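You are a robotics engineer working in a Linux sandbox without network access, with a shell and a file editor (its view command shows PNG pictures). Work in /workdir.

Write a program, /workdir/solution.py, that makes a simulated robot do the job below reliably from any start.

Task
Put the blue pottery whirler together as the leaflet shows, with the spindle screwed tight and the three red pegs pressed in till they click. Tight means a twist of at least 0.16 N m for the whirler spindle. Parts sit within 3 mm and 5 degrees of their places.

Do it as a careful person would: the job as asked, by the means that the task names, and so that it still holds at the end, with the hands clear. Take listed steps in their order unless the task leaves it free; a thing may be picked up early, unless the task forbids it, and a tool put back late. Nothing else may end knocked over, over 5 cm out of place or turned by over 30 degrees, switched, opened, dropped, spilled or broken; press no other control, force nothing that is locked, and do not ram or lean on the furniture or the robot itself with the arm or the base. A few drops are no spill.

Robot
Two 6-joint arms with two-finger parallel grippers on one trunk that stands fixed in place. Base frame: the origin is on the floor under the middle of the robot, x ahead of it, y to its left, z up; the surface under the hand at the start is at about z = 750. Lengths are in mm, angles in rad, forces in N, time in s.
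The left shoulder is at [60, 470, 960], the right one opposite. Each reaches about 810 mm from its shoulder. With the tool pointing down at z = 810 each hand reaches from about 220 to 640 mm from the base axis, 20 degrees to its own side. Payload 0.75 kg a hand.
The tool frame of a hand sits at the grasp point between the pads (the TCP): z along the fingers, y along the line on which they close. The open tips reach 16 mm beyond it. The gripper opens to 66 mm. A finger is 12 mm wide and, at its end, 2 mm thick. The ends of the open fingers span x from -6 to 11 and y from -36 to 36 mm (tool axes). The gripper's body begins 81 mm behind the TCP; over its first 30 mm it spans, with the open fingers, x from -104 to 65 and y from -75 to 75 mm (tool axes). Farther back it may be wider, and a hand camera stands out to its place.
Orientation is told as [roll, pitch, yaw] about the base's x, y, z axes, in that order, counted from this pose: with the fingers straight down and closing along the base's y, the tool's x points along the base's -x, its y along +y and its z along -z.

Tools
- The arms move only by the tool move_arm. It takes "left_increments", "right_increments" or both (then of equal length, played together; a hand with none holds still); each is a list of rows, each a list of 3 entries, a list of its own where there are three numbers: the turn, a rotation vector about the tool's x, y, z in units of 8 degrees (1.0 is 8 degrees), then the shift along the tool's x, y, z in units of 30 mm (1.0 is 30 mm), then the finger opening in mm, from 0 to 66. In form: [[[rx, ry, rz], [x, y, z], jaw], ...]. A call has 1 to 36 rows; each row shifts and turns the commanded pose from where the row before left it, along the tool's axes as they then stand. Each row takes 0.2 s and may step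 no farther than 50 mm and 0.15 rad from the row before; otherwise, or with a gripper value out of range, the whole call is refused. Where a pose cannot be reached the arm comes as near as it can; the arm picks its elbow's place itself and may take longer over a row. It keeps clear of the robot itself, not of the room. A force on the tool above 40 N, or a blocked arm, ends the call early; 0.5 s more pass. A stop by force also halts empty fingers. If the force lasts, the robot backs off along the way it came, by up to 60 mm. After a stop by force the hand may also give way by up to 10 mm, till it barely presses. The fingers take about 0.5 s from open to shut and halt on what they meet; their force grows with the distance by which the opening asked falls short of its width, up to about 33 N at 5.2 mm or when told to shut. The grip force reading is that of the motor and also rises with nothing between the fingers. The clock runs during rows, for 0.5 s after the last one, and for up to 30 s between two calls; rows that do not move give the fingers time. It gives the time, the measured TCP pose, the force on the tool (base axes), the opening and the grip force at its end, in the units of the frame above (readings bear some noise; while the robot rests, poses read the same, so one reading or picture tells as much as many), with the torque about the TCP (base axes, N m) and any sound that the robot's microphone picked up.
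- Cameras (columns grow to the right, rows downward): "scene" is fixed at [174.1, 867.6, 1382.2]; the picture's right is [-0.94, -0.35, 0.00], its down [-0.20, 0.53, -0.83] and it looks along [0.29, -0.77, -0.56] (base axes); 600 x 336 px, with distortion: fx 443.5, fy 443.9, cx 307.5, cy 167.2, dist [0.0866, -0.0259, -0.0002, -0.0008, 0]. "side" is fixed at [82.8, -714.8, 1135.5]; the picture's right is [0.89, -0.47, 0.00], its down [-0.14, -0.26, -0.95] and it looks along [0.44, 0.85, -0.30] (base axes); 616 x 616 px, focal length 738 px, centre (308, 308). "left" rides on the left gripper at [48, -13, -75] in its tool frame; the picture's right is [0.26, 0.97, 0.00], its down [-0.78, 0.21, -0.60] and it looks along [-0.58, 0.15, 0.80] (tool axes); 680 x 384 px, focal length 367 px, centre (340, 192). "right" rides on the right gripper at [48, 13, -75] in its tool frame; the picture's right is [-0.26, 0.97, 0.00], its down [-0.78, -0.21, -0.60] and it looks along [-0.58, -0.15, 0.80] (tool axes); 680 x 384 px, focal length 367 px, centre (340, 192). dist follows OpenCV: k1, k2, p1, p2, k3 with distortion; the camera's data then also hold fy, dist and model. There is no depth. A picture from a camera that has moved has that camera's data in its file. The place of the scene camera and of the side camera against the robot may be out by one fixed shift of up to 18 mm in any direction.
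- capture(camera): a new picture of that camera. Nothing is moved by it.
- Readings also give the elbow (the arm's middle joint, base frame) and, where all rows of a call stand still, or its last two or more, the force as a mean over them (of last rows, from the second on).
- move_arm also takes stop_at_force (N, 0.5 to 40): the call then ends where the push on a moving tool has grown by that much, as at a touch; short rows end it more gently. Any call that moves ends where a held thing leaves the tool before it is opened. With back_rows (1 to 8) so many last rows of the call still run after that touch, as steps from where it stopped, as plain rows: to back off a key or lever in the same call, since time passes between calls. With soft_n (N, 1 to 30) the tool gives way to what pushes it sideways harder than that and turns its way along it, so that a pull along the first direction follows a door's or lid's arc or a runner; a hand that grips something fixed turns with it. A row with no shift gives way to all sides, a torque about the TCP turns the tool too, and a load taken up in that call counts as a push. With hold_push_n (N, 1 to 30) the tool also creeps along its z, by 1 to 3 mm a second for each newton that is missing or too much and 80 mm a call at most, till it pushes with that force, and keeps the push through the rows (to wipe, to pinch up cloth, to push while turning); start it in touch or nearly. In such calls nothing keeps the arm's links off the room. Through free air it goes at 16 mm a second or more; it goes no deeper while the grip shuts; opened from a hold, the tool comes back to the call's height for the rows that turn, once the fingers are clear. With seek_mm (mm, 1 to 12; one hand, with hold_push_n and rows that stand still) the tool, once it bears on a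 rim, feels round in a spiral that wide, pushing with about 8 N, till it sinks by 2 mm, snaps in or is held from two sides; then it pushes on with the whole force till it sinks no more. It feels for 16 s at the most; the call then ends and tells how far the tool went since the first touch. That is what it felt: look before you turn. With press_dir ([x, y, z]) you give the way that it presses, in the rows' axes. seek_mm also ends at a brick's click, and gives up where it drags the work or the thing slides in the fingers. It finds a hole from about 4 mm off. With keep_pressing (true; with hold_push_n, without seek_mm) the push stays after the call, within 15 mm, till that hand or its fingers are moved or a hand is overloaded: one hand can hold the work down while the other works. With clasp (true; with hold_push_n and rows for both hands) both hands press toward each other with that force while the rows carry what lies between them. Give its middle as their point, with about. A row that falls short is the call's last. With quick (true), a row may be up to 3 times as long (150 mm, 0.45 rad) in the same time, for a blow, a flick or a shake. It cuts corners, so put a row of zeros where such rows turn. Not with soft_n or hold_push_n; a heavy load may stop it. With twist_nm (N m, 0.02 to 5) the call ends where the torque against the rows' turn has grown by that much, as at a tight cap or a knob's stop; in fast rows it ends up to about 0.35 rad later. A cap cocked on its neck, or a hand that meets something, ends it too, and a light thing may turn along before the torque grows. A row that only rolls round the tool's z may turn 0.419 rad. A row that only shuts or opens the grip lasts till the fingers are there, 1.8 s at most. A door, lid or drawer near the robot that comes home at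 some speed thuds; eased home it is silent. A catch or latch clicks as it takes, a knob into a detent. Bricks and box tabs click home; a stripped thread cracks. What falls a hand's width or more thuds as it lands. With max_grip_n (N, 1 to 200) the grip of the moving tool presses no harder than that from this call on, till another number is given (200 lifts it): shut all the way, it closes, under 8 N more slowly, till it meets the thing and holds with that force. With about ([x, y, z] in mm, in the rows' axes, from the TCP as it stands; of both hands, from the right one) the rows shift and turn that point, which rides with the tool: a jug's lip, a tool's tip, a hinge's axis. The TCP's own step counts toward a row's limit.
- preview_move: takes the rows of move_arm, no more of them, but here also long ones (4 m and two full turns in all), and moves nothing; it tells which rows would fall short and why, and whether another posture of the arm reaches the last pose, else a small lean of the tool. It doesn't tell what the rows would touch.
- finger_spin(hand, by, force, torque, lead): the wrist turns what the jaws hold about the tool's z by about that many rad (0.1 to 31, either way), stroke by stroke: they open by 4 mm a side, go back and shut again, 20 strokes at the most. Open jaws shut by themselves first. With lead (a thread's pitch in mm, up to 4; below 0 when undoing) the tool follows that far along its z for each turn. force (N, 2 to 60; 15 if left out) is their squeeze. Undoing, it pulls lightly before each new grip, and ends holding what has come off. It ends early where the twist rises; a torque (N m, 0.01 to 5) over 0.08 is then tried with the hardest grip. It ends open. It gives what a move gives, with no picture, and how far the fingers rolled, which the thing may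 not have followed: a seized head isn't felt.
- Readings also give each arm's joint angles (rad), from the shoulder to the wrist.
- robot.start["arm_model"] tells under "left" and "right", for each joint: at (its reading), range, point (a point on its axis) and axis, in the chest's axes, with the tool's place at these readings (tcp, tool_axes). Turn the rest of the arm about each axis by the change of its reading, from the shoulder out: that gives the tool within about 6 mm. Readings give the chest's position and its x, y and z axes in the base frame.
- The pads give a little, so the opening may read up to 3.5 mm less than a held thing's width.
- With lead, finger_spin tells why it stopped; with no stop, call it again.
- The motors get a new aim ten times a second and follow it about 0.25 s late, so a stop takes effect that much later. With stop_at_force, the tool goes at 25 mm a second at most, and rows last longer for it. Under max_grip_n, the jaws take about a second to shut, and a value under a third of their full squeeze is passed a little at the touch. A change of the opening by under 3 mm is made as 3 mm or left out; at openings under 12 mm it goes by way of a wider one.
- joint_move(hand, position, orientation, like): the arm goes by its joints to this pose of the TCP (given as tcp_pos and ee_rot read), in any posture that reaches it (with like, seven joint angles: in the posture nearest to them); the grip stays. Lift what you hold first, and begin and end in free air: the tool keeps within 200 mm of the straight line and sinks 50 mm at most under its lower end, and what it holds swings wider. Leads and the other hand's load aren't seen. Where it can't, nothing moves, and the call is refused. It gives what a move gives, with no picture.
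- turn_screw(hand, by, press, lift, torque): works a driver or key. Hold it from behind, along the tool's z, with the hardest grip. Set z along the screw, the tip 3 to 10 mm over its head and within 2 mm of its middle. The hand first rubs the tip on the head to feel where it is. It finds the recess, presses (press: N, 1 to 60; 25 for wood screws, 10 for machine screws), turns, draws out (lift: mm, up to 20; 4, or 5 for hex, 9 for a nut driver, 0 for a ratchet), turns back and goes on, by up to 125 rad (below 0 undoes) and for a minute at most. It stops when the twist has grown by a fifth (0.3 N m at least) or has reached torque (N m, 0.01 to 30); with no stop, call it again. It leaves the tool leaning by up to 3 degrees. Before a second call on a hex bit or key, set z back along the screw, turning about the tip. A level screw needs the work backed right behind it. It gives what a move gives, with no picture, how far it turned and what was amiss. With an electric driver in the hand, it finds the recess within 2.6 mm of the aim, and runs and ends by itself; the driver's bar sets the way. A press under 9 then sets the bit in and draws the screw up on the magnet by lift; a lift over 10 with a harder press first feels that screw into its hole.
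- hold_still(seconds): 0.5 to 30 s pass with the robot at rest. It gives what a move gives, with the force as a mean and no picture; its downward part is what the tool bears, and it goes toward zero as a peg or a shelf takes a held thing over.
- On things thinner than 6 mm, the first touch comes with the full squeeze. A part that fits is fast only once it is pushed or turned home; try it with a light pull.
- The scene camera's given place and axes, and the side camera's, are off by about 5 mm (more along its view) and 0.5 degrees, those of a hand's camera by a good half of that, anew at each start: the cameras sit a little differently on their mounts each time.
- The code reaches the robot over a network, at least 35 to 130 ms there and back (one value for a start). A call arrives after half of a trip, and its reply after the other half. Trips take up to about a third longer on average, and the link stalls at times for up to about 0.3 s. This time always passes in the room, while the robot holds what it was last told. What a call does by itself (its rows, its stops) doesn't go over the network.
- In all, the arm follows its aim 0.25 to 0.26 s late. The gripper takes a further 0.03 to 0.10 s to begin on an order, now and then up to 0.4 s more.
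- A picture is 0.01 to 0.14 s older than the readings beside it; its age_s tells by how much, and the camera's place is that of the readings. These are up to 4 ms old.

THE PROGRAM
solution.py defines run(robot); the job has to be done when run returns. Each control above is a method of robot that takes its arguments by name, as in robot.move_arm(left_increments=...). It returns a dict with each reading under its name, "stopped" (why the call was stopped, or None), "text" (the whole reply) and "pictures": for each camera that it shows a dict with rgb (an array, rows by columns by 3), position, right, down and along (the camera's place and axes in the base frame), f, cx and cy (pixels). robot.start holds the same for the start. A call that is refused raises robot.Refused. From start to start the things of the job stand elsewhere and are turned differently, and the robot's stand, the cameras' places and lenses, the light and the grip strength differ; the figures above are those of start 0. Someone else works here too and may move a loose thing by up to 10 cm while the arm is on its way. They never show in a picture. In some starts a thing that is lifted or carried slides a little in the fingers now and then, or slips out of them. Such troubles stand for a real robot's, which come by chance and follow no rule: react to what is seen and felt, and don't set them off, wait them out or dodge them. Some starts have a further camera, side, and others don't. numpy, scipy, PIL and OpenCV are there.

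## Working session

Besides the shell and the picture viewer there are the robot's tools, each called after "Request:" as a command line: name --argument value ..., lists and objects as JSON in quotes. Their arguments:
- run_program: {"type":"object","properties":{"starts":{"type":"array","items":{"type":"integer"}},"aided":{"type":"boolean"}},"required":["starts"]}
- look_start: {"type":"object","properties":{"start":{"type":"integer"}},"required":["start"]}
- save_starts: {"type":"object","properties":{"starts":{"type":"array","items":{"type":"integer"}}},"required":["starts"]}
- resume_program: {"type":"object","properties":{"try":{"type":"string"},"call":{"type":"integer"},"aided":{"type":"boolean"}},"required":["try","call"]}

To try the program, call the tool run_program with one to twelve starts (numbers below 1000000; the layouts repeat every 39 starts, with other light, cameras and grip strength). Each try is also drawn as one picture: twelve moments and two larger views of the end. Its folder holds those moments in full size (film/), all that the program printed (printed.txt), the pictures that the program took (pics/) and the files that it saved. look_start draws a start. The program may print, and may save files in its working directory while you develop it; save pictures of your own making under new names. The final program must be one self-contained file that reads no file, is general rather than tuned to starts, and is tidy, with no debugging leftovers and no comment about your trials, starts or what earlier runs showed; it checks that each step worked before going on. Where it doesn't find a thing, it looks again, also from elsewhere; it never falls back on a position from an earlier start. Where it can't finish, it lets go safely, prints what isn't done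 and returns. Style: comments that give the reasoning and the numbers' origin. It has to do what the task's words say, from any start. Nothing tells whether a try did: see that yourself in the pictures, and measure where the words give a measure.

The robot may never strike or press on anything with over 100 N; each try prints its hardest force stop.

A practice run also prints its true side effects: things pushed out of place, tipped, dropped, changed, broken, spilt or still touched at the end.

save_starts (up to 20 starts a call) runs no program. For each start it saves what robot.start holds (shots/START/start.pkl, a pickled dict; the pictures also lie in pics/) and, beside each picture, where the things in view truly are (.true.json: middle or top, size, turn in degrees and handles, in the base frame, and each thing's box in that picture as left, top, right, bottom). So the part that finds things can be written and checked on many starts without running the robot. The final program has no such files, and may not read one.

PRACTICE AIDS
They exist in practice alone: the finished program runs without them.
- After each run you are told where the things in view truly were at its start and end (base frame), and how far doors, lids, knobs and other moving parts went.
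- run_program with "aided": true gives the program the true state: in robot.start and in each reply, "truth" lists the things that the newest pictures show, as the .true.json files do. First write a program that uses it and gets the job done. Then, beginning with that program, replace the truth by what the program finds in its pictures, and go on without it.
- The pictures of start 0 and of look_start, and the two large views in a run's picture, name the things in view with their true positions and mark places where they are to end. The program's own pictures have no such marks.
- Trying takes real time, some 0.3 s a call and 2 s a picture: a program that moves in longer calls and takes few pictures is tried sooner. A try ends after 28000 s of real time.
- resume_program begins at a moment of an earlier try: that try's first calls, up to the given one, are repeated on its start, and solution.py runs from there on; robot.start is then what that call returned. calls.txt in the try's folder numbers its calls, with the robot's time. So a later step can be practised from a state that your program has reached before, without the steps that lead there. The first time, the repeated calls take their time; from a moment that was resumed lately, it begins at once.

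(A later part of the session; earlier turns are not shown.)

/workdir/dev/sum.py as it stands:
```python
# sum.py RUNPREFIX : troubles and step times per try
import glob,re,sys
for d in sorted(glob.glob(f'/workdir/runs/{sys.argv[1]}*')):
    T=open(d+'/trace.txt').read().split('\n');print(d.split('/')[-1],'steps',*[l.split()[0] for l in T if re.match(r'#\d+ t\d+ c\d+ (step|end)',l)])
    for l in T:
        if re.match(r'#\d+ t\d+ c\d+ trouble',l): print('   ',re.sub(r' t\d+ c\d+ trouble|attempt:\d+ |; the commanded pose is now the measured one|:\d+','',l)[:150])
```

```bash
cd /workdir && sed -n '/ things /,/#100 /p' runs/039_start25/trace.txt | grep -v -E 'search|fallen' | cut -c1-230 | head -50; echo; grep -B3 -A12 trouble runs/039_start26/trace.txt | cut -c1-230; grep 'search.*peg' runs/039_start26/trace.txt | head -12| cut -c1-230
```

```text
#44 t142 c72 things <foot [463.15 114.36 750.  ] z[0. 0. 1.]> <leaflet [686.99 192.48 754.12] z[ 0.5  -0.02  0.86]> <head [491.31 295.1  750.  ] z[0. 0. 1.]> <peg [582.09  13.57 758.  ] z[-0.96 -0.28  0.  ]> <peg [278.92   6.99 75
#44 t142 c72 step <<run_path>.Job object at 0x7fef1b6d6510>
#44 t142 c76 plan <spindle [ 632.89 -117.61  763.3 ] z[-0.6   0.78 -0.14]> 6.29 right H(w35 jaw61 h-20 tilt-60 c2.8) P[0. 0. 0.]z[0. 0. 1.] None
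#46 t176 c76 before <spindle [ 632.89 -117.61  763.3 ] z[-0.6   0.78 -0.14]> [spindle [ 632.62 -116.39  762.7 ] z[-0.59  0.79 -0.15] m0.77 v0.79 t0.97]
#48 t178 c76 near [ 0.37 -0.27 -0.5 ]
#51 t181 c76 at [ 1.04  0.21 -0.25] [-1.1 -0.3  0. ]
#52 t183 c76 gripped 35.10 [ 0.65 -0.39 -0.94] [2.2 2.7 1.9]
#53 t185 c76 lifted 32.10 [ 3.8  3.8 -6.7] [-0.57 23.87 13.09  8.4  -1.14 -1.11]
#56 t194 c77 whirler <foot [463.15 114.36 750.  ] z[0. 0. 1.]> [foot [463.1  114.57 750.41] z[-0. -0.  1.] m0.91 v0.71 t0.98]
#56 t194 c77 load <spindle [20.03 -0.    2.18] z[ 0.87  0.   -0.5 ]> P[ 7.48  0.5  -4.12]z[ 0.74 -0.   -0.67] [spindle [416.04  -1.6  860.12] z[0.18 0.05 0.98] m0.24 v0.81 t0.85]
#56 t194 c77 trouble the spindle does not lie in the fingers as it should attempt:2305 mount_spindle:2187 stand_spindle:2087 insert:1899 see_load:1686
#61 t206 c78 lower [ 0.47 -1.31  3.87] [0.8 3.2 1.9] 32.10 right
#62 t207 c78 lower [1.25 1.54 2.7 ] [-3.4 -5.8  4.9] 32.10 right
#63 t207 c78 lower [1.35 1.63 2.8 ] [-5.6 -8.5  5. ] 32.10 right
#64 t208 c78 lower [1.39 1.63 2.7 ] [-1.2 -3.6  5.5] 32.10 right
#65 t209 c78 lower [1.66 2.42 2.73] [ 0.7 -1.5  7.5] 32.10 right
#66 t211 c78 released [-0.94 -2.17 -7.24]
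#68 t214 c82 plan <spindle [341.22 103.25 765.3 ] z[-0.   -0.99 -0.14]> 2.49 right H(w16 jaw32 h4 tilt-60 c0.0) P[0. 0. 0.]z[0. 0. 1.] None
#70 t219 c82 before <spindle [341.22 103.25 765.3 ] z[-0.   -0.99 -0.14]> [spindle [341.95 106.74 766.66] z[-0.23 -0.96 -0.15] m0.25 v1.00 t0.49]
#70 t219 c82 trouble the spindle is not where it was attempt:2305 mount_spindle:2187 stand_spindle:2086 fetch:1884 take:1650 grasp:1625
#77 t233 c89 plan <spindle [331.48 106.01 763.3 ] z[-0.7  -0.7  -0.14]> 2.38 left H(w16 jaw32 h4 tilt-66 c0.0) P[0. 0. 0.]z[0. 0. 1.] None
#79 t245 c90 before <spindle [331.48 106.01 763.3 ] z[-0.7  -0.7  -0.14]> [spindle [330.66 105.69 761.62] z[-0.71 -0.69 -0.15] m0.88 v1.00 t0.97]
#82 t248 c90 near [-0.94 -0.29 -0.72]
#84 t250 c90 at [-0.14 -0.38  1.08] [ 1.  -2.9 -0.2]
#85 t252 c90 gripped 15.00 [-0.1  -0.61  1.18] [ 0.1 -1.8  0.3]
#86 t254 c90 TEXT ['stopped in row 4 (left hand): the held thing left the tool; the commanded pose is now the measured one'] []
#86 t254 c90 trouble stopped in row 4 (left hand): the held thing left the tool; the commanded pose is now the measured one attempt:2305 mount_spindle:2187 stand_spindle:2086 fetch:1884 take:1651 line:1600 go:983
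#97 t275 c98 plan <spindle [339.39  62.9  763.3 ] z[-0.74 -0.66 -0.14]> 2.24 left H(w16 jaw32 h4 tilt-60 c0.0) P[0. 0. 0.]z[0. 0. 1.] None
#99 t287 c98 before <spindle [339.39  62.9  763.3 ] z[-0.74 -0.66 -0.14]> [spindle [339.29  63.4  761.26] z[-0.75 -0.64 -0.16] m0.83 v1.00 t0.96]
#103 t291 c99 near [ 0.03 -0.09 -0.36]
#104 t292 c99 at [ 0.13 -0.07  0.14] [ 0.1 -1.7  2.5]
#105 t294 c99 gripped 15.30 [ 0.01 -0.44  0.53] [-1.1  0.9  3.9]
#106 t295 c99 lifted 15.30 [ 0.5 -2.6 -6.9] [-1.52 18.7   8.25  4.12 -3.34  1.61]
#109 t306 c99 whirler <foot [463.1  114.57 750.41] z[0. 0. 1.]> [foot [463.03 114.21 749.84] z[0. 0. 1.] m0.94 v0.82 t0.98]
#109 t306 c99 load <spindle [-0.98  0.   12.91] z[ 0.87 -0.   -0.5 ]> P[-0.29  0.11 12.26]z[ 0.85 -0.01 -0.53] [spindle [360.22 121.07 906.64] z[ 0.29 -0.49  0.82] m0.78 v0.47 t0.90]
#111 t310 c100 hover [ 0.82 -0.06  0.27  0.07 -0.19 -0.11]
#112 t310 c100 load <spindle [-0.29  0.11 12.26] z[ 0.85 -0.01 -0.53]> P[-0.48  0.17 12.49]z[ 0.85 -0.01 -0.52] [spindle [462.83 114.59 837.27] z[0.01 0.01 1.  ] m0.81 v0.47 t0.83]
#112 t310 c100 group [-0.57  0.32  0.11 -0.    0.01 -0.  ] 0.91 0.13
#113 t311 c100 hover [-0.41  0.46 -0.27  0.35 -0.1  -0.13]
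#114 t312 c100 dip [-0.81  0.84  1.49] [ 0. -0.] [-1.1  0.9  0.7] 15.00
#115 t313 c100 dip [-1.79  1.94 -1.14] [ 0. -0.] [-3.6  6.8  3.4] 15.00
#116 t314 c100 dip [-0.35  0.58 -1.47] [ 0. -0.] [-3.   2.9  3.4] 15.30
#117 t315 c100 dip [-0.34  0.68 -1.37] [-0.8   0.71] [1.1 0.4 3.7] 15.30
#118 t316 c100 dip [-0.28  0.39 -1.49] [ 0.39 -1.18] [-5.4 10.7  5.7] 15.30
#118 t316 c100 inserted 2.00 [-0.28  0.39 -1.49]
#119 t319 c100 released [-0.1  0.1 -0. ]
#123 t324 c101 whirler <foot [463.03 114.21 749.84] z[0. 0. 1.]> [foot [462.94 115.17 749.72] z[0.   0.01 1.  ] m0.94 v0.60 t0.95]
#123 t324 c101 spindle [spindle [461.96 113.48 828.27] z[-0.01 -0.01  1.  ] m0.74 v1.00 t0.39]
#130 t349 c101 stroke 15.00 0.14 [ 1.  -1.7  0.9] True
#133 t354 c101 spindle [spindle [462.47 115.12 826.15] z[-0.01  0.01  1.  ] m0.83 v1.00 t0.87]

#300 t646 c137 plan <peg [552.63  -8.02 758.  ] z[-0.57  0.82  0.  ]> 2.11 left H(w16 jaw30 h5 tilt55 c0.0) P[0. 0. 0.]z[0. 0. 1.] None
#300 t646 c154 plan <peg [ 286.12 -147.74  758.  ] z[0.38 0.93 0.  ]> 4.44 right H(w16 jaw30 h5 tilt90 c0.0) P[0. 0. 0.]z[0. 0. 1.] P[432.66 -46.19 758.  ]z[-0. -1.  0.]
#302 t670 c155 before <peg [ 286.12 -147.74  758.  ] z[0.38 0.93 0.  ]> [peg [ 283.74 -148.29  757.64] z[0.39 0.92 0.  ] m0.40 v1.00 t0.86]
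#302 t670 c155 trouble the peg seems to lie the other way round attempt:2305 ready_pegs:2046 relay:2030 take:1650 grasp:1623
#308 t681 c156 search 0.89 [peg [ 287.52 -138.68  758.62] z[-0.39 -0.92  0.  ] m0.87 v1.00 t0.85] 2 True [peg [ 287.58 -138.86  758.19] z[-0.38 -0.92  0.01] m0.83 v1.00 t0.86]
#308 t681 c156 search 0.70 [peg [ 283.97 -147.3   758.92] z[0.37 0.93 0.  ] m0.54 v1.00 t0.80] 2 True [peg [ 283.81 -147.64  758.72] z[0.38 0.93 0.  ] m0.57 v1.00 t0.81]
#308 t681 c165 plan <peg [552.63  -8.02 758.  ] z[-0.57  0.82  0.  ]> 2.11 left H(w16 jaw30 h5 tilt55 c0.0) P[0. 0. 0.]z[0. 0. 1.] None
#308 t681 c174 plan <peg [307.32 177.83 758.  ] z[0.5  0.87 0.  ]> 1.85 left H(w16 jaw30 h5 tilt-46 c0.0) P[0. 0. 0.]z[0. 0. 1.] None
#308 t681 c181 plan <peg [ 287.52 -138.68  758.  ] z[-0.39 -0.92  0.  ]> 3.77 right H(w16 jaw37 h5 tilt60 c0.9) P[0. 0. 0.]z[0. 0. 1.] None
#308 t681 c181 plan <head [463.1  148.46 750.  ] z[0. 0. 1.]> 0.01 left H(w42 jaw62 h40 tilt-4 c0.0) P[0. 0. 0.]z[0. 0. 1.] None
#311 t715 c182 before <head [463.1  148.46 750.  ] z[0. 0. 1.]> [head [462.22 148.51 749.61] z[-0.01 -0.    1.  ] m0.78 v0.59 t0.98]
#313 t717 c182 near [-0.36  0.55  0.37]
#314 t719 c182 at [ 0.24 -0.58  0.35] [0.5 0.2 2.8]
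#315 t720 c182 gripped 41.10 [ 0.22 -0.87  1.08] [ 4.6 -1.8  5.9]
#316 t722 c182 lifted 41.10 [ 0.8 -0.4 -9.1] [-0.54 16.79 13.01 -2.65 -2.65 -2.43]
#318 t724 c182 whirler <foot [333.31   7.77 749.87] z[0. 0. 1.]> [foot [332.82   5.3  750.24] z[ 0. -0.  1.] m0.89 v0.21 t0.97]
#46 t149 c38 search 0.70 [peg [278.63  38.82 757.3 ] z[-0.51  0.86 -0.  ] m0.77 v0.93 t0.69] 3 True [peg [277.06  37.17 756.78] z[-0.54  0.84 -0.  ] m0.92 v1.00 t0.78]
#46 t149 c38 search 0.88 [peg [552.63  -8.02 755.88] z[-0.57  0.82 -0.  ] m0.89 v0.97 t0.87] 3 True [peg [552.92  -7.97 755.88] z[-0.57  0.82 -0.01] m0.94 v0.88 t0.87]
#46 t149 c39 search 0.78 [peg [ 289.19 -140.56  757.2 ] z[-0.37 -0.93 -0.  ] m0.66 v1.00 t0.77] 3 True [peg [ 286.63 -137.82  756.74] z[-0.4  -0.92 -0.  ] m0.80 v1.00 t0.84]
#46 t149 c39 search 0.75 [peg [ 285.97 -147.33  757.27] z[0.4  0.92 0.01] m0.64 v0.95 t0.64] 3 True [peg [ 282.79 -147.56  757.22] z[0.42 0.91 0.01] m0.70 v1.00 t0.81]
#46 t149 c39 search 0.71 [peg [274.57  45.33 757.41] z[ 0.5  -0.86  0.  ] m0.66 v1.00 t0.76] 3 True [peg [271.58  45.98 757.39] z[ 0.57 -0.82  0.01] m0.53 v1.00 t0.77]
#46 t149 c39 search 0.69 [peg [546.39  -1.28 756.63] z[ 0.6 -0.8 -0. ] m0.48 v0.97 t0.80] 3 True [peg [547.    -0.65 756.36] z[ 0.58 -0.81 -0.01] m0.39 v1.00 t0.74]
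#46 t149 c40 search 0.77 [peg [ 286.12 -147.74  757.55] z[0.38 0.93 0.  ] m0.76 v0.97 t0.70] 3 True [peg [ 283.   -147.7   757.49] z[0.42 0.91 0.01] m0.70 v1.00 t0.81]
#46 t149 c40 search 0.78 [peg [ 289.16 -140.76  757.08] z[-0.37 -0.93 -0.  ] m0.66 v1.00 t0.77] 3 True [peg [ 286.55 -137.77  756.63] z[-0.4  -0.92 -0.  ] m0.80 v1.00 t0.84]
#308 t681 c156 search 0.89 [peg [ 287.52 -138.68  758.62] z[-0.39 -0.92  0.  ] m0.87 v1.00 t0.85] 2 True [peg [ 287.58 -138.86  758.19] z[-0.38 -0.92  0.01] m0.83 v1.00 t0.86]
#308 t681 c156 search 0.70 [peg [ 283.97 -147.3   758.92] z[0.37 0.93 0.  ] m0.54 v1.00 t0.80] 2 True [peg [ 283.81 -147.64  758.72] z[0.38 0.93 0.  ] m0.57 v1.00 t0.81]
```

```bash
cd /workdir && grep -B32 -A45 trouble runs/039_start27/trace.txt | cut -c1-200
```

```text
#337 t737 c139 TEXT ['heard: snap'] ['heard']
#337 t737 c139 press 12 [-0.21  0.09 -2.57 -0.08  0.39  0.12] [ 0.1  0.5 11.9] 14.60 True
#339 t741 c139 released [-0.  -0.1  0.1]
#343 t746 c140 whirler <head [461.99 212.08 829.2 ] z[0. 0. 1.]> [head [462.08 212.1  829.12] z[-0.01 -0.    1.  ] m0.74 v0.97 t0.92]
#343 t746 c140 in boss [-0.19  0.4  -0.28] [peg [405.94 214.88 879.04] z[ 0.01 -0.01  1.  ] m0.85 v1.00 t0.90]
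#343 t746 c140 step <<run_path>.Job object at 0x7fd228ba6510>
#343 t746 c144 plan <peg [329.77 262.7  758.  ] z[-0.91 -0.42  0.  ]> 2.23 left H(w16 jaw30 h5 tilt-66 c0.0) P[0. 0. 0.]z[0. 0. 1.] None
#346 t760 c145 before <peg [329.77 262.7  758.  ] z[-0.91 -0.42  0.  ]> [peg [330.54 261.72 757.42] z[-0.92 -0.4  -0.  ] m0.85 v1.00 t0.93]
#349 t764 c145 near [0.91 0.8  0.01]
#351 t766 c145 at [-0.15  0.27  0.47] [ 1.8 -2.1 -2.3]
#352 t768 c145 gripped 14.30 [-0.35  1.55  0.32] [ 3.1 -3.3  0.2]
#353 t769 c145 lifted 14.30 [-0.7  0.8 -4.9] [ 1.29  9.26  4.42  4.89  3.82 -4.84]
#356 t781 c147 whirler <head [462.08 212.1  829.12] z[0. 0. 1.]> [head [461.83 212.81 828.99] z[-0.  0.  1.] m0.73 v0.86 t0.98]
#356 t781 c147 load <peg [-2.38 -0.   14.65] z[ 0.91  0.   -0.41]> P[-0.7  -0.53  9.87]z[ 0.86  0.01 -0.5 ] [peg [566.38 317.8  907.01] z[-0.1   0.18  0.98] m0.63 v0.66 t0.94]
#358 t786 c148 hover [-0.96 -0.59  0.23  0.16 -0.01  0.09]
#359 t786 c149 load <peg [-0.7  -0.53  9.87] z[ 0.86  0.01 -0.5 ]> P[-0.9  -0.52 10.28]z[ 0.87  0.01 -0.5 ] [peg [492.22 260.12 899.05] z[-0.  0.  1.] m0.66 v0.66 t0.94]
#359 t786 c150 group [ 0.83  0.02 -0.   -0.22 -0.06  0.21] 0.71 0.43
#360 t789 c150 hover [ 0.6   0.2   0.31  0.17 -0.01  0.18]
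#361 t790 c150 dip [-0.6   0.54  2.69] [0. 0.] [-4.8  0.3  5.4] 14.30
#362 t791 c150 dip [-2.15  2.22  0.95] [-0.96  0.47] [ 1.  -0.2  4.2] 14.30
#363 t792 c150 dip [-1.66  1.62  0.48] [-0.  0.] [-1.6  0.7  4.1] 14.30
#364 t793 c150 dip [ 0.34  0.42 -0.05] [ 0.6  -0.89] [-4.2  1.1  5.2] 14.30
#365 t795 c150 dip [-1.27  2.25 -1.5 ] [-0.09  1.24] [ 0.8 -2.   4.5] 14.30
#366 t796 c150 dip [-1.45  2.58 -2.23] [-0.  0.] [-0.1  0.3  5.1] 14.30
#367 t796 c150 dip [-1.14  2.31 -2.21] [-0.  0.] [0.2 0.1 4.4] 14.30
#368 t797 c150 dip [-1.29  1.39 -1.35] [-0.47 -0.96] [3.6 0.8 4.7] 14.30
#369 t799 c150 dip [-0.71  2.03 -2.83] [1.03 0.7 ] [ 5.  -2.6 -1. ] 14.30
#370 t801 c150 dip [-0.59  2.03 -2.63] [0. 0.] [-4.9  1.1  6.7] 14.30
#371 t802 c150 dip [-1.83  2.54 -2.23] [-1.07 -0.08] [ 1.5 -0.4  4.6] 14.30
#371 t802 c150 inserted 10.80 [-1.83  2.54 -2.23]
#372 t804 c150 press 6 [-0.84  1.56  8.01 -0.04  0.35  0.01] [6.6 0.2 5.3] 14.30 False
#373 t805 c150 press 9 [-0.43  1.37  7.43 -0.   -0.06 -0.09] [-2.5  1.3 12.2] 14.30 False
#373 t805 c150 trouble the peg stands beside its hole attempt:2305 press_in:2233 press:2207
#379 t821 c152 lower [-0.37 -0.08  9.33] [-2.2  5.3  2.8] 14.30 left
#380 t822 c152 lower [-1.1   2.62  1.72] [ 0.1 -2.3  2.6] 14.30 left
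#381 t823 c152 lower [-0.91  2.57  0.61] [-5.5 10.1  8.3] 14.30 left
#382 t824 c152 lower [-0.29  2.02  0.63] [-4.8  8.6  8.4] 14.30 left
#383 t825 c152 lower [0.21 1.19 0.55] [-3.5  6.9 10.3] 14.30 left
#384 t826 c152 lower [0.51 0.74 0.47] [-0.5 -1.2 11.6] 14.30 left
#385 t828 c152 released [-0.01  0.19  0.49]
#387 t832 c156 plan <peg [311.12 126.96 760.  ] z[-0.5  -0.87  0.  ]> 1.91 left H(w16 jaw30 h5 tilt55 c0.0) P[0. 0. 0.]z[0. 0. 1.] None
#389 t842 c156 before <peg [311.12 126.96 760.  ] z[-0.5  -0.87  0.  ]> [peg [313.12 132.21 756.82] z[-0.5  -0.87  0.  ] m0.79 v1.00 t0.93]
#392 t846 c157 near [-0.76  0.02  0.32]
#393 t847 c157 at [ 0.66 -0.73  0.1 ] [-0.2 -1.9  3.6]
#394 t849 c157 gripped 14.30 [ 0.27 -1.38  0.63] [-1.3  0.   5.3]
#395 t850 c157 lifted 14.30 [-0.7  0.1 -4.2] [ 0.67 14.38  8.18  2.48  0.42 -3.22]
#397 t858 c158 whirler <head [461.83 212.81 828.99] z[0. 0. 1.]> [head [462.39 212.39 828.73] z[-0.  0.  1.] m0.69 v0.91 t0.91]
#397 t858 c158 load <peg [ 6.19  0.   14.55] z[-0.82  0.   -0.57]> P[ 6.46 -0.21 15.  ]z[-0.83 -0.   -0.55] [peg [422.62 342.01 933.1 ] z[ 0.35 -0.2   0.91] m0.76 v0.80 t0.95]
#399 t863 c159 hover [-0.46 -0.67 -0.24  0.23 -0.4   0.11]
#400 t863 c159 load <peg [ 6.46 -0.21 15.  ] z[-0.83 -0.   -0.55]> P[ 6.46 -0.21 15.  ]z[-0.83 -0.   -0.55] [peg [488.21 262.73 900.52] z[0.01 0.01 1.  ] m0.62 v0.80 t0.92]
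#400 t863 c160 group [-0.36  0.33  0.13 -0.13 -0.09  0.23] 0.72 0.47
#401 t865 c160 hover [ 0.74 -0.17  0.01  0.29 -0.12  0.11]
#402 t866 c160 dip [-0.73  1.59 -0.29] [0. 0.] [-3.3 -0.5  1.1] 14.30
#403 t867 c160 dip [ 0.05  0.33 -1.74] [0. 0.] [-4.  -0.2  3.2] 14.30
#404 t868 c160 dip [ 0.01  1.08 -2.22] [0. 0.] [-0.2 -0.7  2.6] 14.30
#405 t869 c160 dip [-1.27  1.15 -3.31] [-0.96  0.47] [ 2.9 -1.   4.8] 14.30
#406 t870 c160 dip [-0.88  2.7  -5.23] [-0.  0.] [-6.   0.8  4.4] 14.30
#406 t870 c160 inserted 10.80 [-0.88  2.7  -5.23]
#407 t872 c160 press 6 [-0.49  1.08  2.37  0.54  0.19  0.01] [ 9.2 -0.4  3.3] 14.30 False
#408 t874 c161 press 9 [-0.22  1.08  0.65  0.07 -0.27 -0.2 ] [-1.4  1.6 14. ] 14.30 False
#409 t875 c161 TEXT ['heard: snap'] ['heard']
#409 t875 c161 press 12 [ 0.06  1.08 -2.57  0.33  0.29  0.21] [ 1.3  0.8 14.4] 14.30 True
#411 t879 c161 released [-0.2  -1.2  -0.08]
#415 t884 c161 whirler <head [462.39 212.39 828.73] z[0. 0. 1.]> [head [461.75 212.1  828.46] z[-0.  0.  1.] m0.74 v0.96 t0.92]
#415 t884 c162 in boss [-0.45 -0.09  0.26] [peg [486.11 262.22 878.92] z[0.   0.01 1.  ] m0.79 v1.00 t0.87]
#415 t884 c162 step <<run_path>.Job object at 0x7fd228ba6510>
#415 t884 c164 plan <peg [408.04 349.45 758.  ] z[0.5  0.87 0.  ]> 1.82 left H(w16 jaw30 h5 tilt-46 c0.0) P[0. 0. 0.]z[0. 0. 1.] None
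#417 t889 c164 before <peg [408.04 349.45 758.  ] z[0.5  0.87 0.  ]> [peg [410.03 344.97 755.68] z[ 0.5   0.87 -0.  ] m0.84 v1.00 t0.90]
#419 t892 c164 near [-0.09 -0.14 -0.41]
#420 t893 c164 at [ 0.61 -0.33 -0.18] [2.3 1.6 1.1]
#421 t895 c164 gripped 14.30 [1.55 0.24 0.22] [0.8 0.5 1.8]
#422 t897 c164 lifted 14.30 [ 3.8  0.7 -3.9] [-0.59 14.87  7.07 -3.22  2.83  6.29]
#425 t907 c166 whirler <head [461.75 212.1  828.46] z[0. 0. 1.]> [head [461.77 212.14 828.74] z[-0.01 -0.01  1.  ] m0.77 v0.69 t0.98]
#425 t907 c167 load <peg [-0.45  0.   15.43] z[ 0.72  0.   -0.69]> P[-1.35  0.09 15.27]z[ 0.73 -0.01 -0.68] [peg [369.29 161.34 944.18] z[ 0.09 -0.38  0.92] m0.92 v0.36 t0.95]
#428 t912 c167 hover [ 0.14 -0.08  0.56 -0.33 -0.1  -0.28]
#429 t912 c168 load <peg [-1.35  0.09 15.27] z[ 0.73 -0.01 -0.68]> P[-1.35  0.09 15.27]z[ 0.73 -0.01 -0.68] [peg [492.34 165.21 898.12] z[ 0.   -0.01  1.  ] m0.92 v0.50 t0.96]
#429 t912 c169 group [-0.57  0.21  0.22  0.23 -0.21 -0.19] 0.65 0.26
#430 t915 c169 hover [-0.21  0.03 -0.2  -0.22 -0.11 -0.19]
```

Request:
run_program --starts '[28,29,30,31]'

```text
start 28: the program ran to its end; ended at 954 s after 418 calls; force stops 0; side effects: none; picture: runs/040_start28/film.png
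truly, at the start (base frame, mm): bearing washer middle [314.0, -169.0, 779.0], turned 93.0 degrees; ball ring middle [389.0, -165.0, 780.0], turned 93.0 degrees; bearing washer middle [464.0, -161.0, 779.0], turned 93.0 degrees; spoked whirler head middle [459.0, 277.0, 770.0], turned -66.0 degrees; whirler spindle middle [258.0, -124.0, 771.0], turned 98.0 degrees; centring peg middle [427.0, -229.0, 758.0], turned 178.0 degrees; centring peg middle [570.0, -133.0, 758.0], turned -110.0 degrees; centring peg middle [300.0, -23.0, 758.0], turned 177.0 degrees; whirler parts board middle [402.0, -134.0, 765.0], turned -87.0 degrees; cast whirler foot middle [410.0, 65.0, 771.0], turned -90.0 degrees
truly, at the end (base frame, mm): bearing washer middle [411.0, 65.0, 811.0], turned -119.0 degrees; ball ring middle [410.0, 64.0, 819.0], turned -109.0 degrees; bearing washer middle [409.0, 64.0, 826.0], turned -139.0 degrees; spoked whirler head middle [410.0, 64.0, 850.0], turned -79.0 degrees; whirler spindle middle [410.0, 65.0, 821.0], turned 98.0 degrees; centring peg middle [391.0, 12.0, 880.0], turned 153.0 degrees; centring peg middle [373.0, 107.0, 880.0], turned 25.0 degrees; centring peg middle [465.0, 75.0, 880.0], turned 43.0 degrees
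Done: spindle screwed tight
Done: first washer
Done: ball ring
Done: second washer
Done: head
Done: first peg
Done: second peg
Done: third peg

start 29: the program ran to its end; ended at 943 s after 431 calls; force stops 0; side effects: none; picture: runs/040_start29/film.png
truly, at the start (base frame, mm): bearing washer middle [362.0, -171.0, 779.0], turned 91.0 degrees; ball ring middle [437.0, -170.0, 780.0], turned 91.0 degrees; bearing washer middle [512.0, -168.0, 779.0], turned 91.0 degrees; spoked whirler head middle [384.0, 268.0, 770.0], turned -154.0 degrees; whirler spindle middle [560.0, -51.0, 763.0], turned -103.0 degrees; centring peg middle [285.0, 56.0, 758.0], turned -40.0 degrees; centring peg middle [615.0, -105.0, 758.0], turned 134.0 degrees; centring peg middle [592.0, 7.0, 758.0], turned -120.0 degrees; whirler parts board middle [451.0, -139.0, 765.0], turned -89.0 degrees; cast whirler foot middle [460.0, 65.0, 771.0], turned -90.0 degrees
truly, at the end (base frame, mm): bearing washer middle [428.0, 90.0, 811.0], turned -24.0 degrees; ball ring middle [427.0, 90.0, 819.0], turned -3.0 degrees; bearing washer middle [427.0, 90.0, 826.0], turned 33.0 degrees; spoked whirler head middle [427.0, 91.0, 850.0], turned -61.0 degrees; whirler spindle middle [428.0, 90.0, 821.0], turned 141.0 degrees; centring peg middle [477.0, 118.0, 880.0], turned 52.0 degrees; centring peg middle [380.0, 119.0, 880.0], turned -148.0 degrees; centring peg middle [426.0, 35.0, 880.0], turned -137.0 degrees
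Done: spindle screwed tight
Done: first washer
Done: ball ring
Done: second washer
Done: head
Done: first peg
Done: second peg
Done: third peg

start 30: the program ran to its end; ended at 1135 s after 489 calls; force stops 0; side effects: none; picture: runs/040_start30/film.png
truly, at the start (base frame, mm): bearing washer middle [310.0, -129.0, 779.0], turned 92.0 degrees; ball ring middle [385.0, -126.0, 780.0], turned 92.0 degrees; bearing washer middle [460.0, -123.0, 779.0], turned 92.0 degrees; spoked whirler head middle [371.0, 257.0, 770.0], turned -82.0 degrees; whirler spindle middle [443.0, -216.0, 763.0], turned -108.0 degrees; centring peg middle [231.0, -207.0, 758.0], turned 11.0 degrees; centring peg middle [611.0, -187.0, 758.0], turned -6.0 degrees; centring peg middle [255.0, 127.0, 758.0], turned 77.0 degrees; cast whirler foot middle [410.0, 65.0, 771.0], turned -90.0 degrees; whirler parts board middle [399.0, -95.0, 765.0], turned -88.0 degrees; leaflet middle [701.0, 117.0, 883.0], turned -91.0 degrees
truly, at the end (base frame, mm): bearing washer middle [406.0, 69.0, 811.0], turned -98.0 degrees; ball ring middle [406.0, 69.0, 819.0], turned -98.0 degrees; bearing washer middle [406.0, 69.0, 826.0], turned -146.0 degrees; spoked whirler head middle [406.0, 69.0, 850.0], turned -50.0 degrees; whirler spindle middle [406.0, 69.0, 821.0], turned 147.0 degrees; centring peg middle [353.0, 88.0, 880.0], turned -179.0 degrees; centring peg middle [448.0, 104.0, 880.0], turned -141.0 degrees; centring peg middle [415.0, 14.0, 880.0], turned 7.0 degrees
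Done: spindle screwed tight
Done: first washer
Done: ball ring
Done: second washer
Trouble: the peg is not between the fingers
Done: head
Done: first peg
Done: second peg
Done: third peg

start 31: the program ran to its end; ended at 890 s after 412 calls; force stops 0; side effects: none; picture: runs/040_start31/film.png
truly, at the start (base frame, mm): bearing washer middle [403.0, -147.0, 779.0], turned 88.0 degrees; ball ring middle [478.0, -150.0, 780.0], turned 88.0 degrees; bearing washer middle [553.0, -153.0, 779.0], turned 88.0 degrees; spoked whirler head middle [440.0, 311.0, 770.0], turned -172.0 degrees; whirler spindle middle [599.0, 8.0, 763.0], turned 39.0 degrees; centring peg middle [300.0, 157.0, 758.0], turned -146.0 degrees; centring peg middle [315.0, 82.0, 758.0], turned 71.0 degrees; centring peg middle [336.0, -17.0, 758.0], turned -12.0 degrees; whirler parts board middle [495.0, -121.0, 765.0], turned -92.0 degrees; cast whirler foot middle [460.0, 115.0, 771.0], turned -90.0 degrees
truly, at the end (base frame, mm): bearing washer middle [461.0, 115.0, 811.0], turned -8.0 degrees; ball ring middle [461.0, 115.0, 819.0], turned 18.0 degrees; bearing washer middle [461.0, 115.0, 826.0], turned 51.0 degrees; spoked whirler head middle [461.0, 115.0, 850.0], turned 77.0 degrees; whirler spindle middle [461.0, 115.0, 821.0], turned 120.0 degrees; centring peg middle [477.0, 62.0, 880.0], turned -168.0 degrees; centring peg middle [498.0, 156.0, 880.0], turned 75.0 degrees; centring peg middle [406.0, 128.0, 880.0], turned -147.0 degrees
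Done: spindle screwed tight
Done: first washer
Done: ball ring
Done: second washer
Done: head
Done: first peg
Done: second peg
Done: third peg
```

```bash
cd /workdir; python3 dev/sum.py 040; grep -B14 -A16 trouble runs/040_start30/trace.txt | cut -c1-200
```

```text
040_start28 steps #48 #156 #193 #223 #251 #315 #345 #376 #414 #418
040_start29 steps #47 #170 #200 #232 #258 #313 #348 #381 #427 #431
040_start30 steps #52 #159 #209 #238 #271 #361 #390 #421 #484 #489
    #288 the peg is not between the fingers ready_pegs relay take grasp
040_start31 steps #49 #182 #220 #253 #280 #311 #340 #375 #408 #412
#264 t619 c117 lower [-0.08  0.59  2.98] [-3.9 -7.1  4.2] 36.70 right
#265 t619 c117 lower [-0.06  0.55  2.78] [-1.8 -5.1  4.3] 36.70 right
#266 t620 c117 lower [0.14 0.67 2.58] [-4.7 -6.6  5.8] 36.70 right
#267 t621 c117 lower [0.07 0.53 1.98] [-5.8 -9.4  5.7] 36.70 right
#267 t621 c117 left 1.98
#268 t623 c117 released [ 0.1 -0.3 -0.6]
#271 t627 c117 on shaft 73.00 [washer [406.13  68.18 822.34] z[-0.03 -0.02  1.  ] m0.68 v1.00 t0.79]
#271 t627 c117 step <<run_path>.Job object at 0x7f38c30ca510>
#271 t627 c143 plan <peg [254.71 126.59 758.  ] z[-0.21 -0.98  0.  ]> 4.94 left H(w42 jaw54 h0 tilt29 c0.5) P[0. 0. 0.]z[0. 0. 1.] P[523.27 125.32 758.  ]z[0. 1. 0.]
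#274 t663 c143 before <peg [254.71 126.59 758.  ] z[-0.21 -0.98  0.  ]> [peg [255.43 126.28 757.68] z[-0.21 -0.98  0.01] m0.74 v1.00 t0.94]
#281 t670 c143 near [-0.87  0.03  0.36]
#284 t673 c143 at [-0.06  0.77 -0.59] [-3.1  3.6  2.4]
#285 t675 c143 gripped 0.00 [-0.41  1.04 -0.5 ] [-1.5  1.6  1.7]
#286 t677 c143 released [-0.81  1.2  -0.3 ]
#288 t680 c143 trouble the peg is not between the fingers attempt:2305 ready_pegs:2046 relay:2030 take:1650 grasp:1646
#295 t696 c144 search 0.85 [peg [315.3  112.94 756.67] z[-0.89 -0.46  0.  ] m0.84 v1.00 t0.83] 2 True [peg [315.36 113.37 756.32] z[-0.89 -0.45  0.  ] m0.94 v1.00 t0.87]
#295 t696 c145 search 0.72 [peg [307.37 108.74 757.98] z[ 0.89  0.45 -0.  ] m0.66 v1.00 t0.73] 2 True [peg [307.66 109.34 757.15] z[ 0.89  0.46 -0.01] m0.73 v1.00 t0.73]
#295 t696 c155 plan <peg [ 611.16 -186.61  758.  ] z[-0.99  0.11  0.  ]> 1.88 right H(w16 jaw30 h5 tilt-50 c0.0) P[0. 0. 0.]z[0. 0. 1.] None
#295 t696 c169 plan <peg [ 230.6  -207.38  758.  ] z[-0.99 -0.17  0.  ]> 5.61 right H(w16 jaw30 h5 tilt-118 c0.0) P[0. 0. 0.]z[0. 0. 1.] P[285.27 148.   758.  ]z[0. 1. 0.]
#297 t726 c169 before <peg [ 230.6  -207.38  758.  ] z[-0.99 -0.17  0.  ]> [peg [ 230.49 -207.27  757.14] z[-0.98 -0.19  0.01] m0.78 v1.00 t0.94]
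#300 t729 c169 near [-0.59  0.3  -0.43]
#301 t730 c169 at [ 0.1  -0.75 -0.46] [ 0.7 -0.5  3.5]
#302 t732 c169 gripped 14.40 [ 0.6  -0.75  0.04] [0.7 0.4 2. ]
#303 t734 c169 lifted 14.40 [-0.1 -0.4 -4.8] [-2.86 19.88  5.11 -4.35 -3.29 -1.81]
#306 t742 c170 lower [-1.29 -0.34  0.56] [ -5.5 -11.9   4.3] 14.40 right
#307 t742 c170 lower [0.71 1.97 0.18] [-2.8 -8.1  5.2] 14.40 right
#308 t743 c170 lower [0.81 2.08 0.18] [-2.4 -6.2  7. ] 14.40 right
#309 t744 c170 lower [0.71 1.97 0.08] [-2.1 -3.7  6.6] 14.40 right
#310 t746 c170 released [ 0.4 -0.1  0.2]
#312 t750 c180 plan <peg [285.97 149.98 758.  ] z[0. 1. 0.]> 2.01 left H(w16 jaw30 h5 tilt50 c0.0) P[0. 0. 0.]z[0. 0. 1.] None
#312 t750 c204 plan <peg [315.3  112.94 758.  ] z[-0.89 -0.46  0.  ]> 4.33 left H(w16 jaw30 h5 tilt90 c0.0) P[0. 0. 0.]z[0. 0. 1.] P[467.27 162.   758.  ]z[0.5  0.87 0.  ]
```

Request:
run_program --starts '[32,33,34,35]'

```text
start 32: the program ran to its end; ended at 1092 s after 510 calls; force stops 0; side effects: none; picture: runs/041_start32/film.png
truly, at the start (base frame, mm): bearing washer middle [356.0, -221.0, 779.0], turned 89.0 degrees; ball ring middle [431.0, -223.0, 780.0], turned 89.0 degrees; bearing washer middle [506.0, -225.0, 779.0], turned 89.0 degrees; spoked whirler head middle [547.0, 211.0, 770.0], turned -36.0 degrees; whirler spindle middle [371.0, -48.0, 763.0], turned -52.0 degrees; centring peg middle [530.0, -294.0, 758.0], turned 101.0 degrees; centring peg middle [436.0, -297.0, 758.0], turned 152.0 degrees; centring peg middle [377.0, 64.0, 758.0], turned -167.0 degrees; cast whirler foot middle [510.0, 15.0, 771.0], turned -90.0 degrees; whirler parts board middle [446.0, -194.0, 765.0], turned -91.0 degrees; leaflet middle [783.0, -67.0, 883.0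], turned -93.0 degrees
truly, at the end (base frame, mm): bearing washer middle [430.0, 78.0, 826.0], turned -111.0 degrees; ball ring middle [430.0, 78.0, 819.0], turned -103.0 degrees; bearing washer middle [430.0, 78.0, 811.0], turned -131.0 degrees; spoked whirler head middle [430.0, 78.0, 850.0], turned -45.0 degrees; whirler spindle middle [430.0, 78.0, 821.0], turned 52.0 degrees; centring peg middle [444.0, 24.0, 880.0], turned -76.0 degrees
Done: spindle screwed tight
Done: first washer
Done: ball ring
Done: second washer
Trouble: stopped in row 5 (left hand): the held thing left the tool; the commanded pose is now the measured one
Done: head
Done: first peg
Done: second peg
Trouble: stopped in row 4 (left hand): the held thing left the tool; the commanded pose is now the measured one
Trouble: the peg is not where it was
Done: third peg

start 33: the program ran to its end; ended at 819 s after 394 calls; force stops 0; side effects: none; picture: runs/041_start33/film.png
truly, at the start (base frame, mm): bearing washer middle [360.0, -115.0, 779.0], turned 90.0 degrees; ball ring middle [435.0, -115.0, 780.0], turned 90.0 degrees; bearing washer middle [510.0, -115.0, 779.0], turned 90.0 degrees; spoked whirler head middle [446.0, 295.0, 770.0], turned 90.0 degrees; whirler spindle middle [430.0, -201.0, 763.0], turned 69.0 degrees; centring peg middle [586.0, 63.0, 758.0], turned -68.0 degrees; centring peg middle [401.0, 9.0, 758.0], turned -20.0 degrees; centring peg middle [328.0, 163.0, 758.0], turned 12.0 degrees; whirler parts board middle [450.0, -85.0, 765.0], turned -90.0 degrees; cast whirler foot middle [460.0, 115.0, 771.0], turned -90.0 degrees
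truly, at the end (base frame, mm): bearing washer middle [458.0, 119.0, 826.0], turned 120.0 degrees; ball ring middle [458.0, 120.0, 819.0], turned -162.0 degrees; bearing washer middle [458.0, 120.0, 811.0], turned 172.0 degrees; spoked whirler head middle [458.0, 119.0, 850.0], turned 81.0 degrees; whirler spindle middle [458.0, 119.0, 821.0], turned 121.0 degrees; centring peg middle [492.0, 163.0, 880.0], turned -140.0 degrees; centring peg middle [403.0, 127.0, 880.0], turned -125.0 degrees; centring peg middle [478.0, 67.0, 880.0], turned -166.0 degrees
Done: spindle screwed tight
Done: first washer
Done: ball ring
Done: second washer
Done: head
Done: first peg
Done: second peg
Done: third peg

start 34: the program ran to its end; ended at 786 s after 415 calls; force stops 0; side effects: none; picture: runs/041_start34/film.png
truly, at the start (base frame, mm): bearing washer middle [355.0, -91.0, 779.0], turned 96.0 degrees; ball ring middle [429.0, -83.0, 780.0], turned 96.0 degrees; bearing washer middle [504.0, -76.0, 779.0], turned 96.0 degrees; spoked whirler head middle [504.0, 359.0, 770.0], turned 62.0 degrees; whirler spindle middle [579.0, 151.0, 763.0], turned -23.0 degrees; centring peg middle [347.0, 145.0, 758.0], turned -18.0 degrees; centring peg middle [347.0, 89.0, 758.0], turned -29.0 degrees; centring peg middle [346.0, 302.0, 758.0], turned 1.0 degrees; cast whirler foot middle [460.0, 165.0, 771.0], turned -90.0 degrees; whirler parts board middle [441.0, -52.0, 765.0], turned -84.0 degrees
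truly, at the end (base frame, mm): bearing washer middle [458.0, 166.0, 826.0], turned 122.0 degrees; ball ring middle [458.0, 166.0, 819.0], turned 131.0 degrees; bearing washer middle [458.0, 166.0, 811.0], turned -138.0 degrees; spoked whirler head middle [458.0, 166.0, 850.0], turned 67.0 degrees; whirler spindle middle [459.0, 166.0, 821.0], turned 80.0 degrees; centring peg middle [465.0, 110.0, 880.0], turned -138.0 degrees; centring peg middle [406.0, 187.0, 880.0], turned -130.0 degrees; centring peg middle [502.0, 200.0, 880.0], turned 74.0 degrees
Done: spindle screwed tight
Done: first washer
Done: ball ring
Done: second washer
Done: head
Done: first peg
Done: second peg
Done: third peg

start 35: the program ran to its end; ended at 1351 s after 615 calls; force stops 0; side effects: none; picture: runs/041_start35/film.png
truly, at the start (base frame, mm): bearing washer middle [390.0, -147.0, 779.0], turned 95.0 degrees; ball ring middle [465.0, -141.0, 780.0], turned 95.0 degrees; bearing washer middle [540.0, -135.0, 779.0], turned 95.0 degrees; spoked whirler head middle [430.0, 314.0, 770.0], turned 94.0 degrees; whirler spindle middle [616.0, -122.0, 771.0], turned -15.0 degrees; centring peg middle [615.0, 81.0, 758.0], turned -165.0 degrees; centring peg middle [341.0, 138.0, 758.0], turned 116.0 degrees; centring peg middle [587.0, 28.0, 758.0], turned 100.0 degrees; cast whirler foot middle [460.0, 115.0, 771.0], turned -90.0 degrees; whirler parts board middle [478.0, -110.0, 765.0], turned -85.0 degrees
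truly, at the end (base frame, mm): bearing washer middle [461.0, 116.0, 826.0], turned -142.0 degrees; ball ring middle [460.0, 115.0, 819.0], turned 25.0 degrees; bearing washer middle [460.0, 115.0, 811.0], turned -164.0 degrees; spoked whirler head middle [460.0, 116.0, 850.0], turned 168.0 degrees; whirler spindle middle [460.0, 115.0, 821.0], turned 72.0 degrees; centring peg middle [419.0, 153.0, 880.0], turned -67.0 degrees; centring peg middle [448.0, 62.0, 880.0], turned -132.0 degrees; centring peg middle [513.0, 132.0, 880.0], turned -154.0 degrees
Trouble: no way to put the spindle down
Trouble: the spindle is not where it was
Trouble: the spindle is not where it was
Trouble: stopped in row 3 (right hand): the held thing left the tool; the commanded pose is now the measured one
Trouble: the spindle does not go into its place
Done: spindle screwed tight
Done: first washer
Done: ball ring
Done: second washer
Done: head
Done: first peg
Done: second peg
Done: third peg
```

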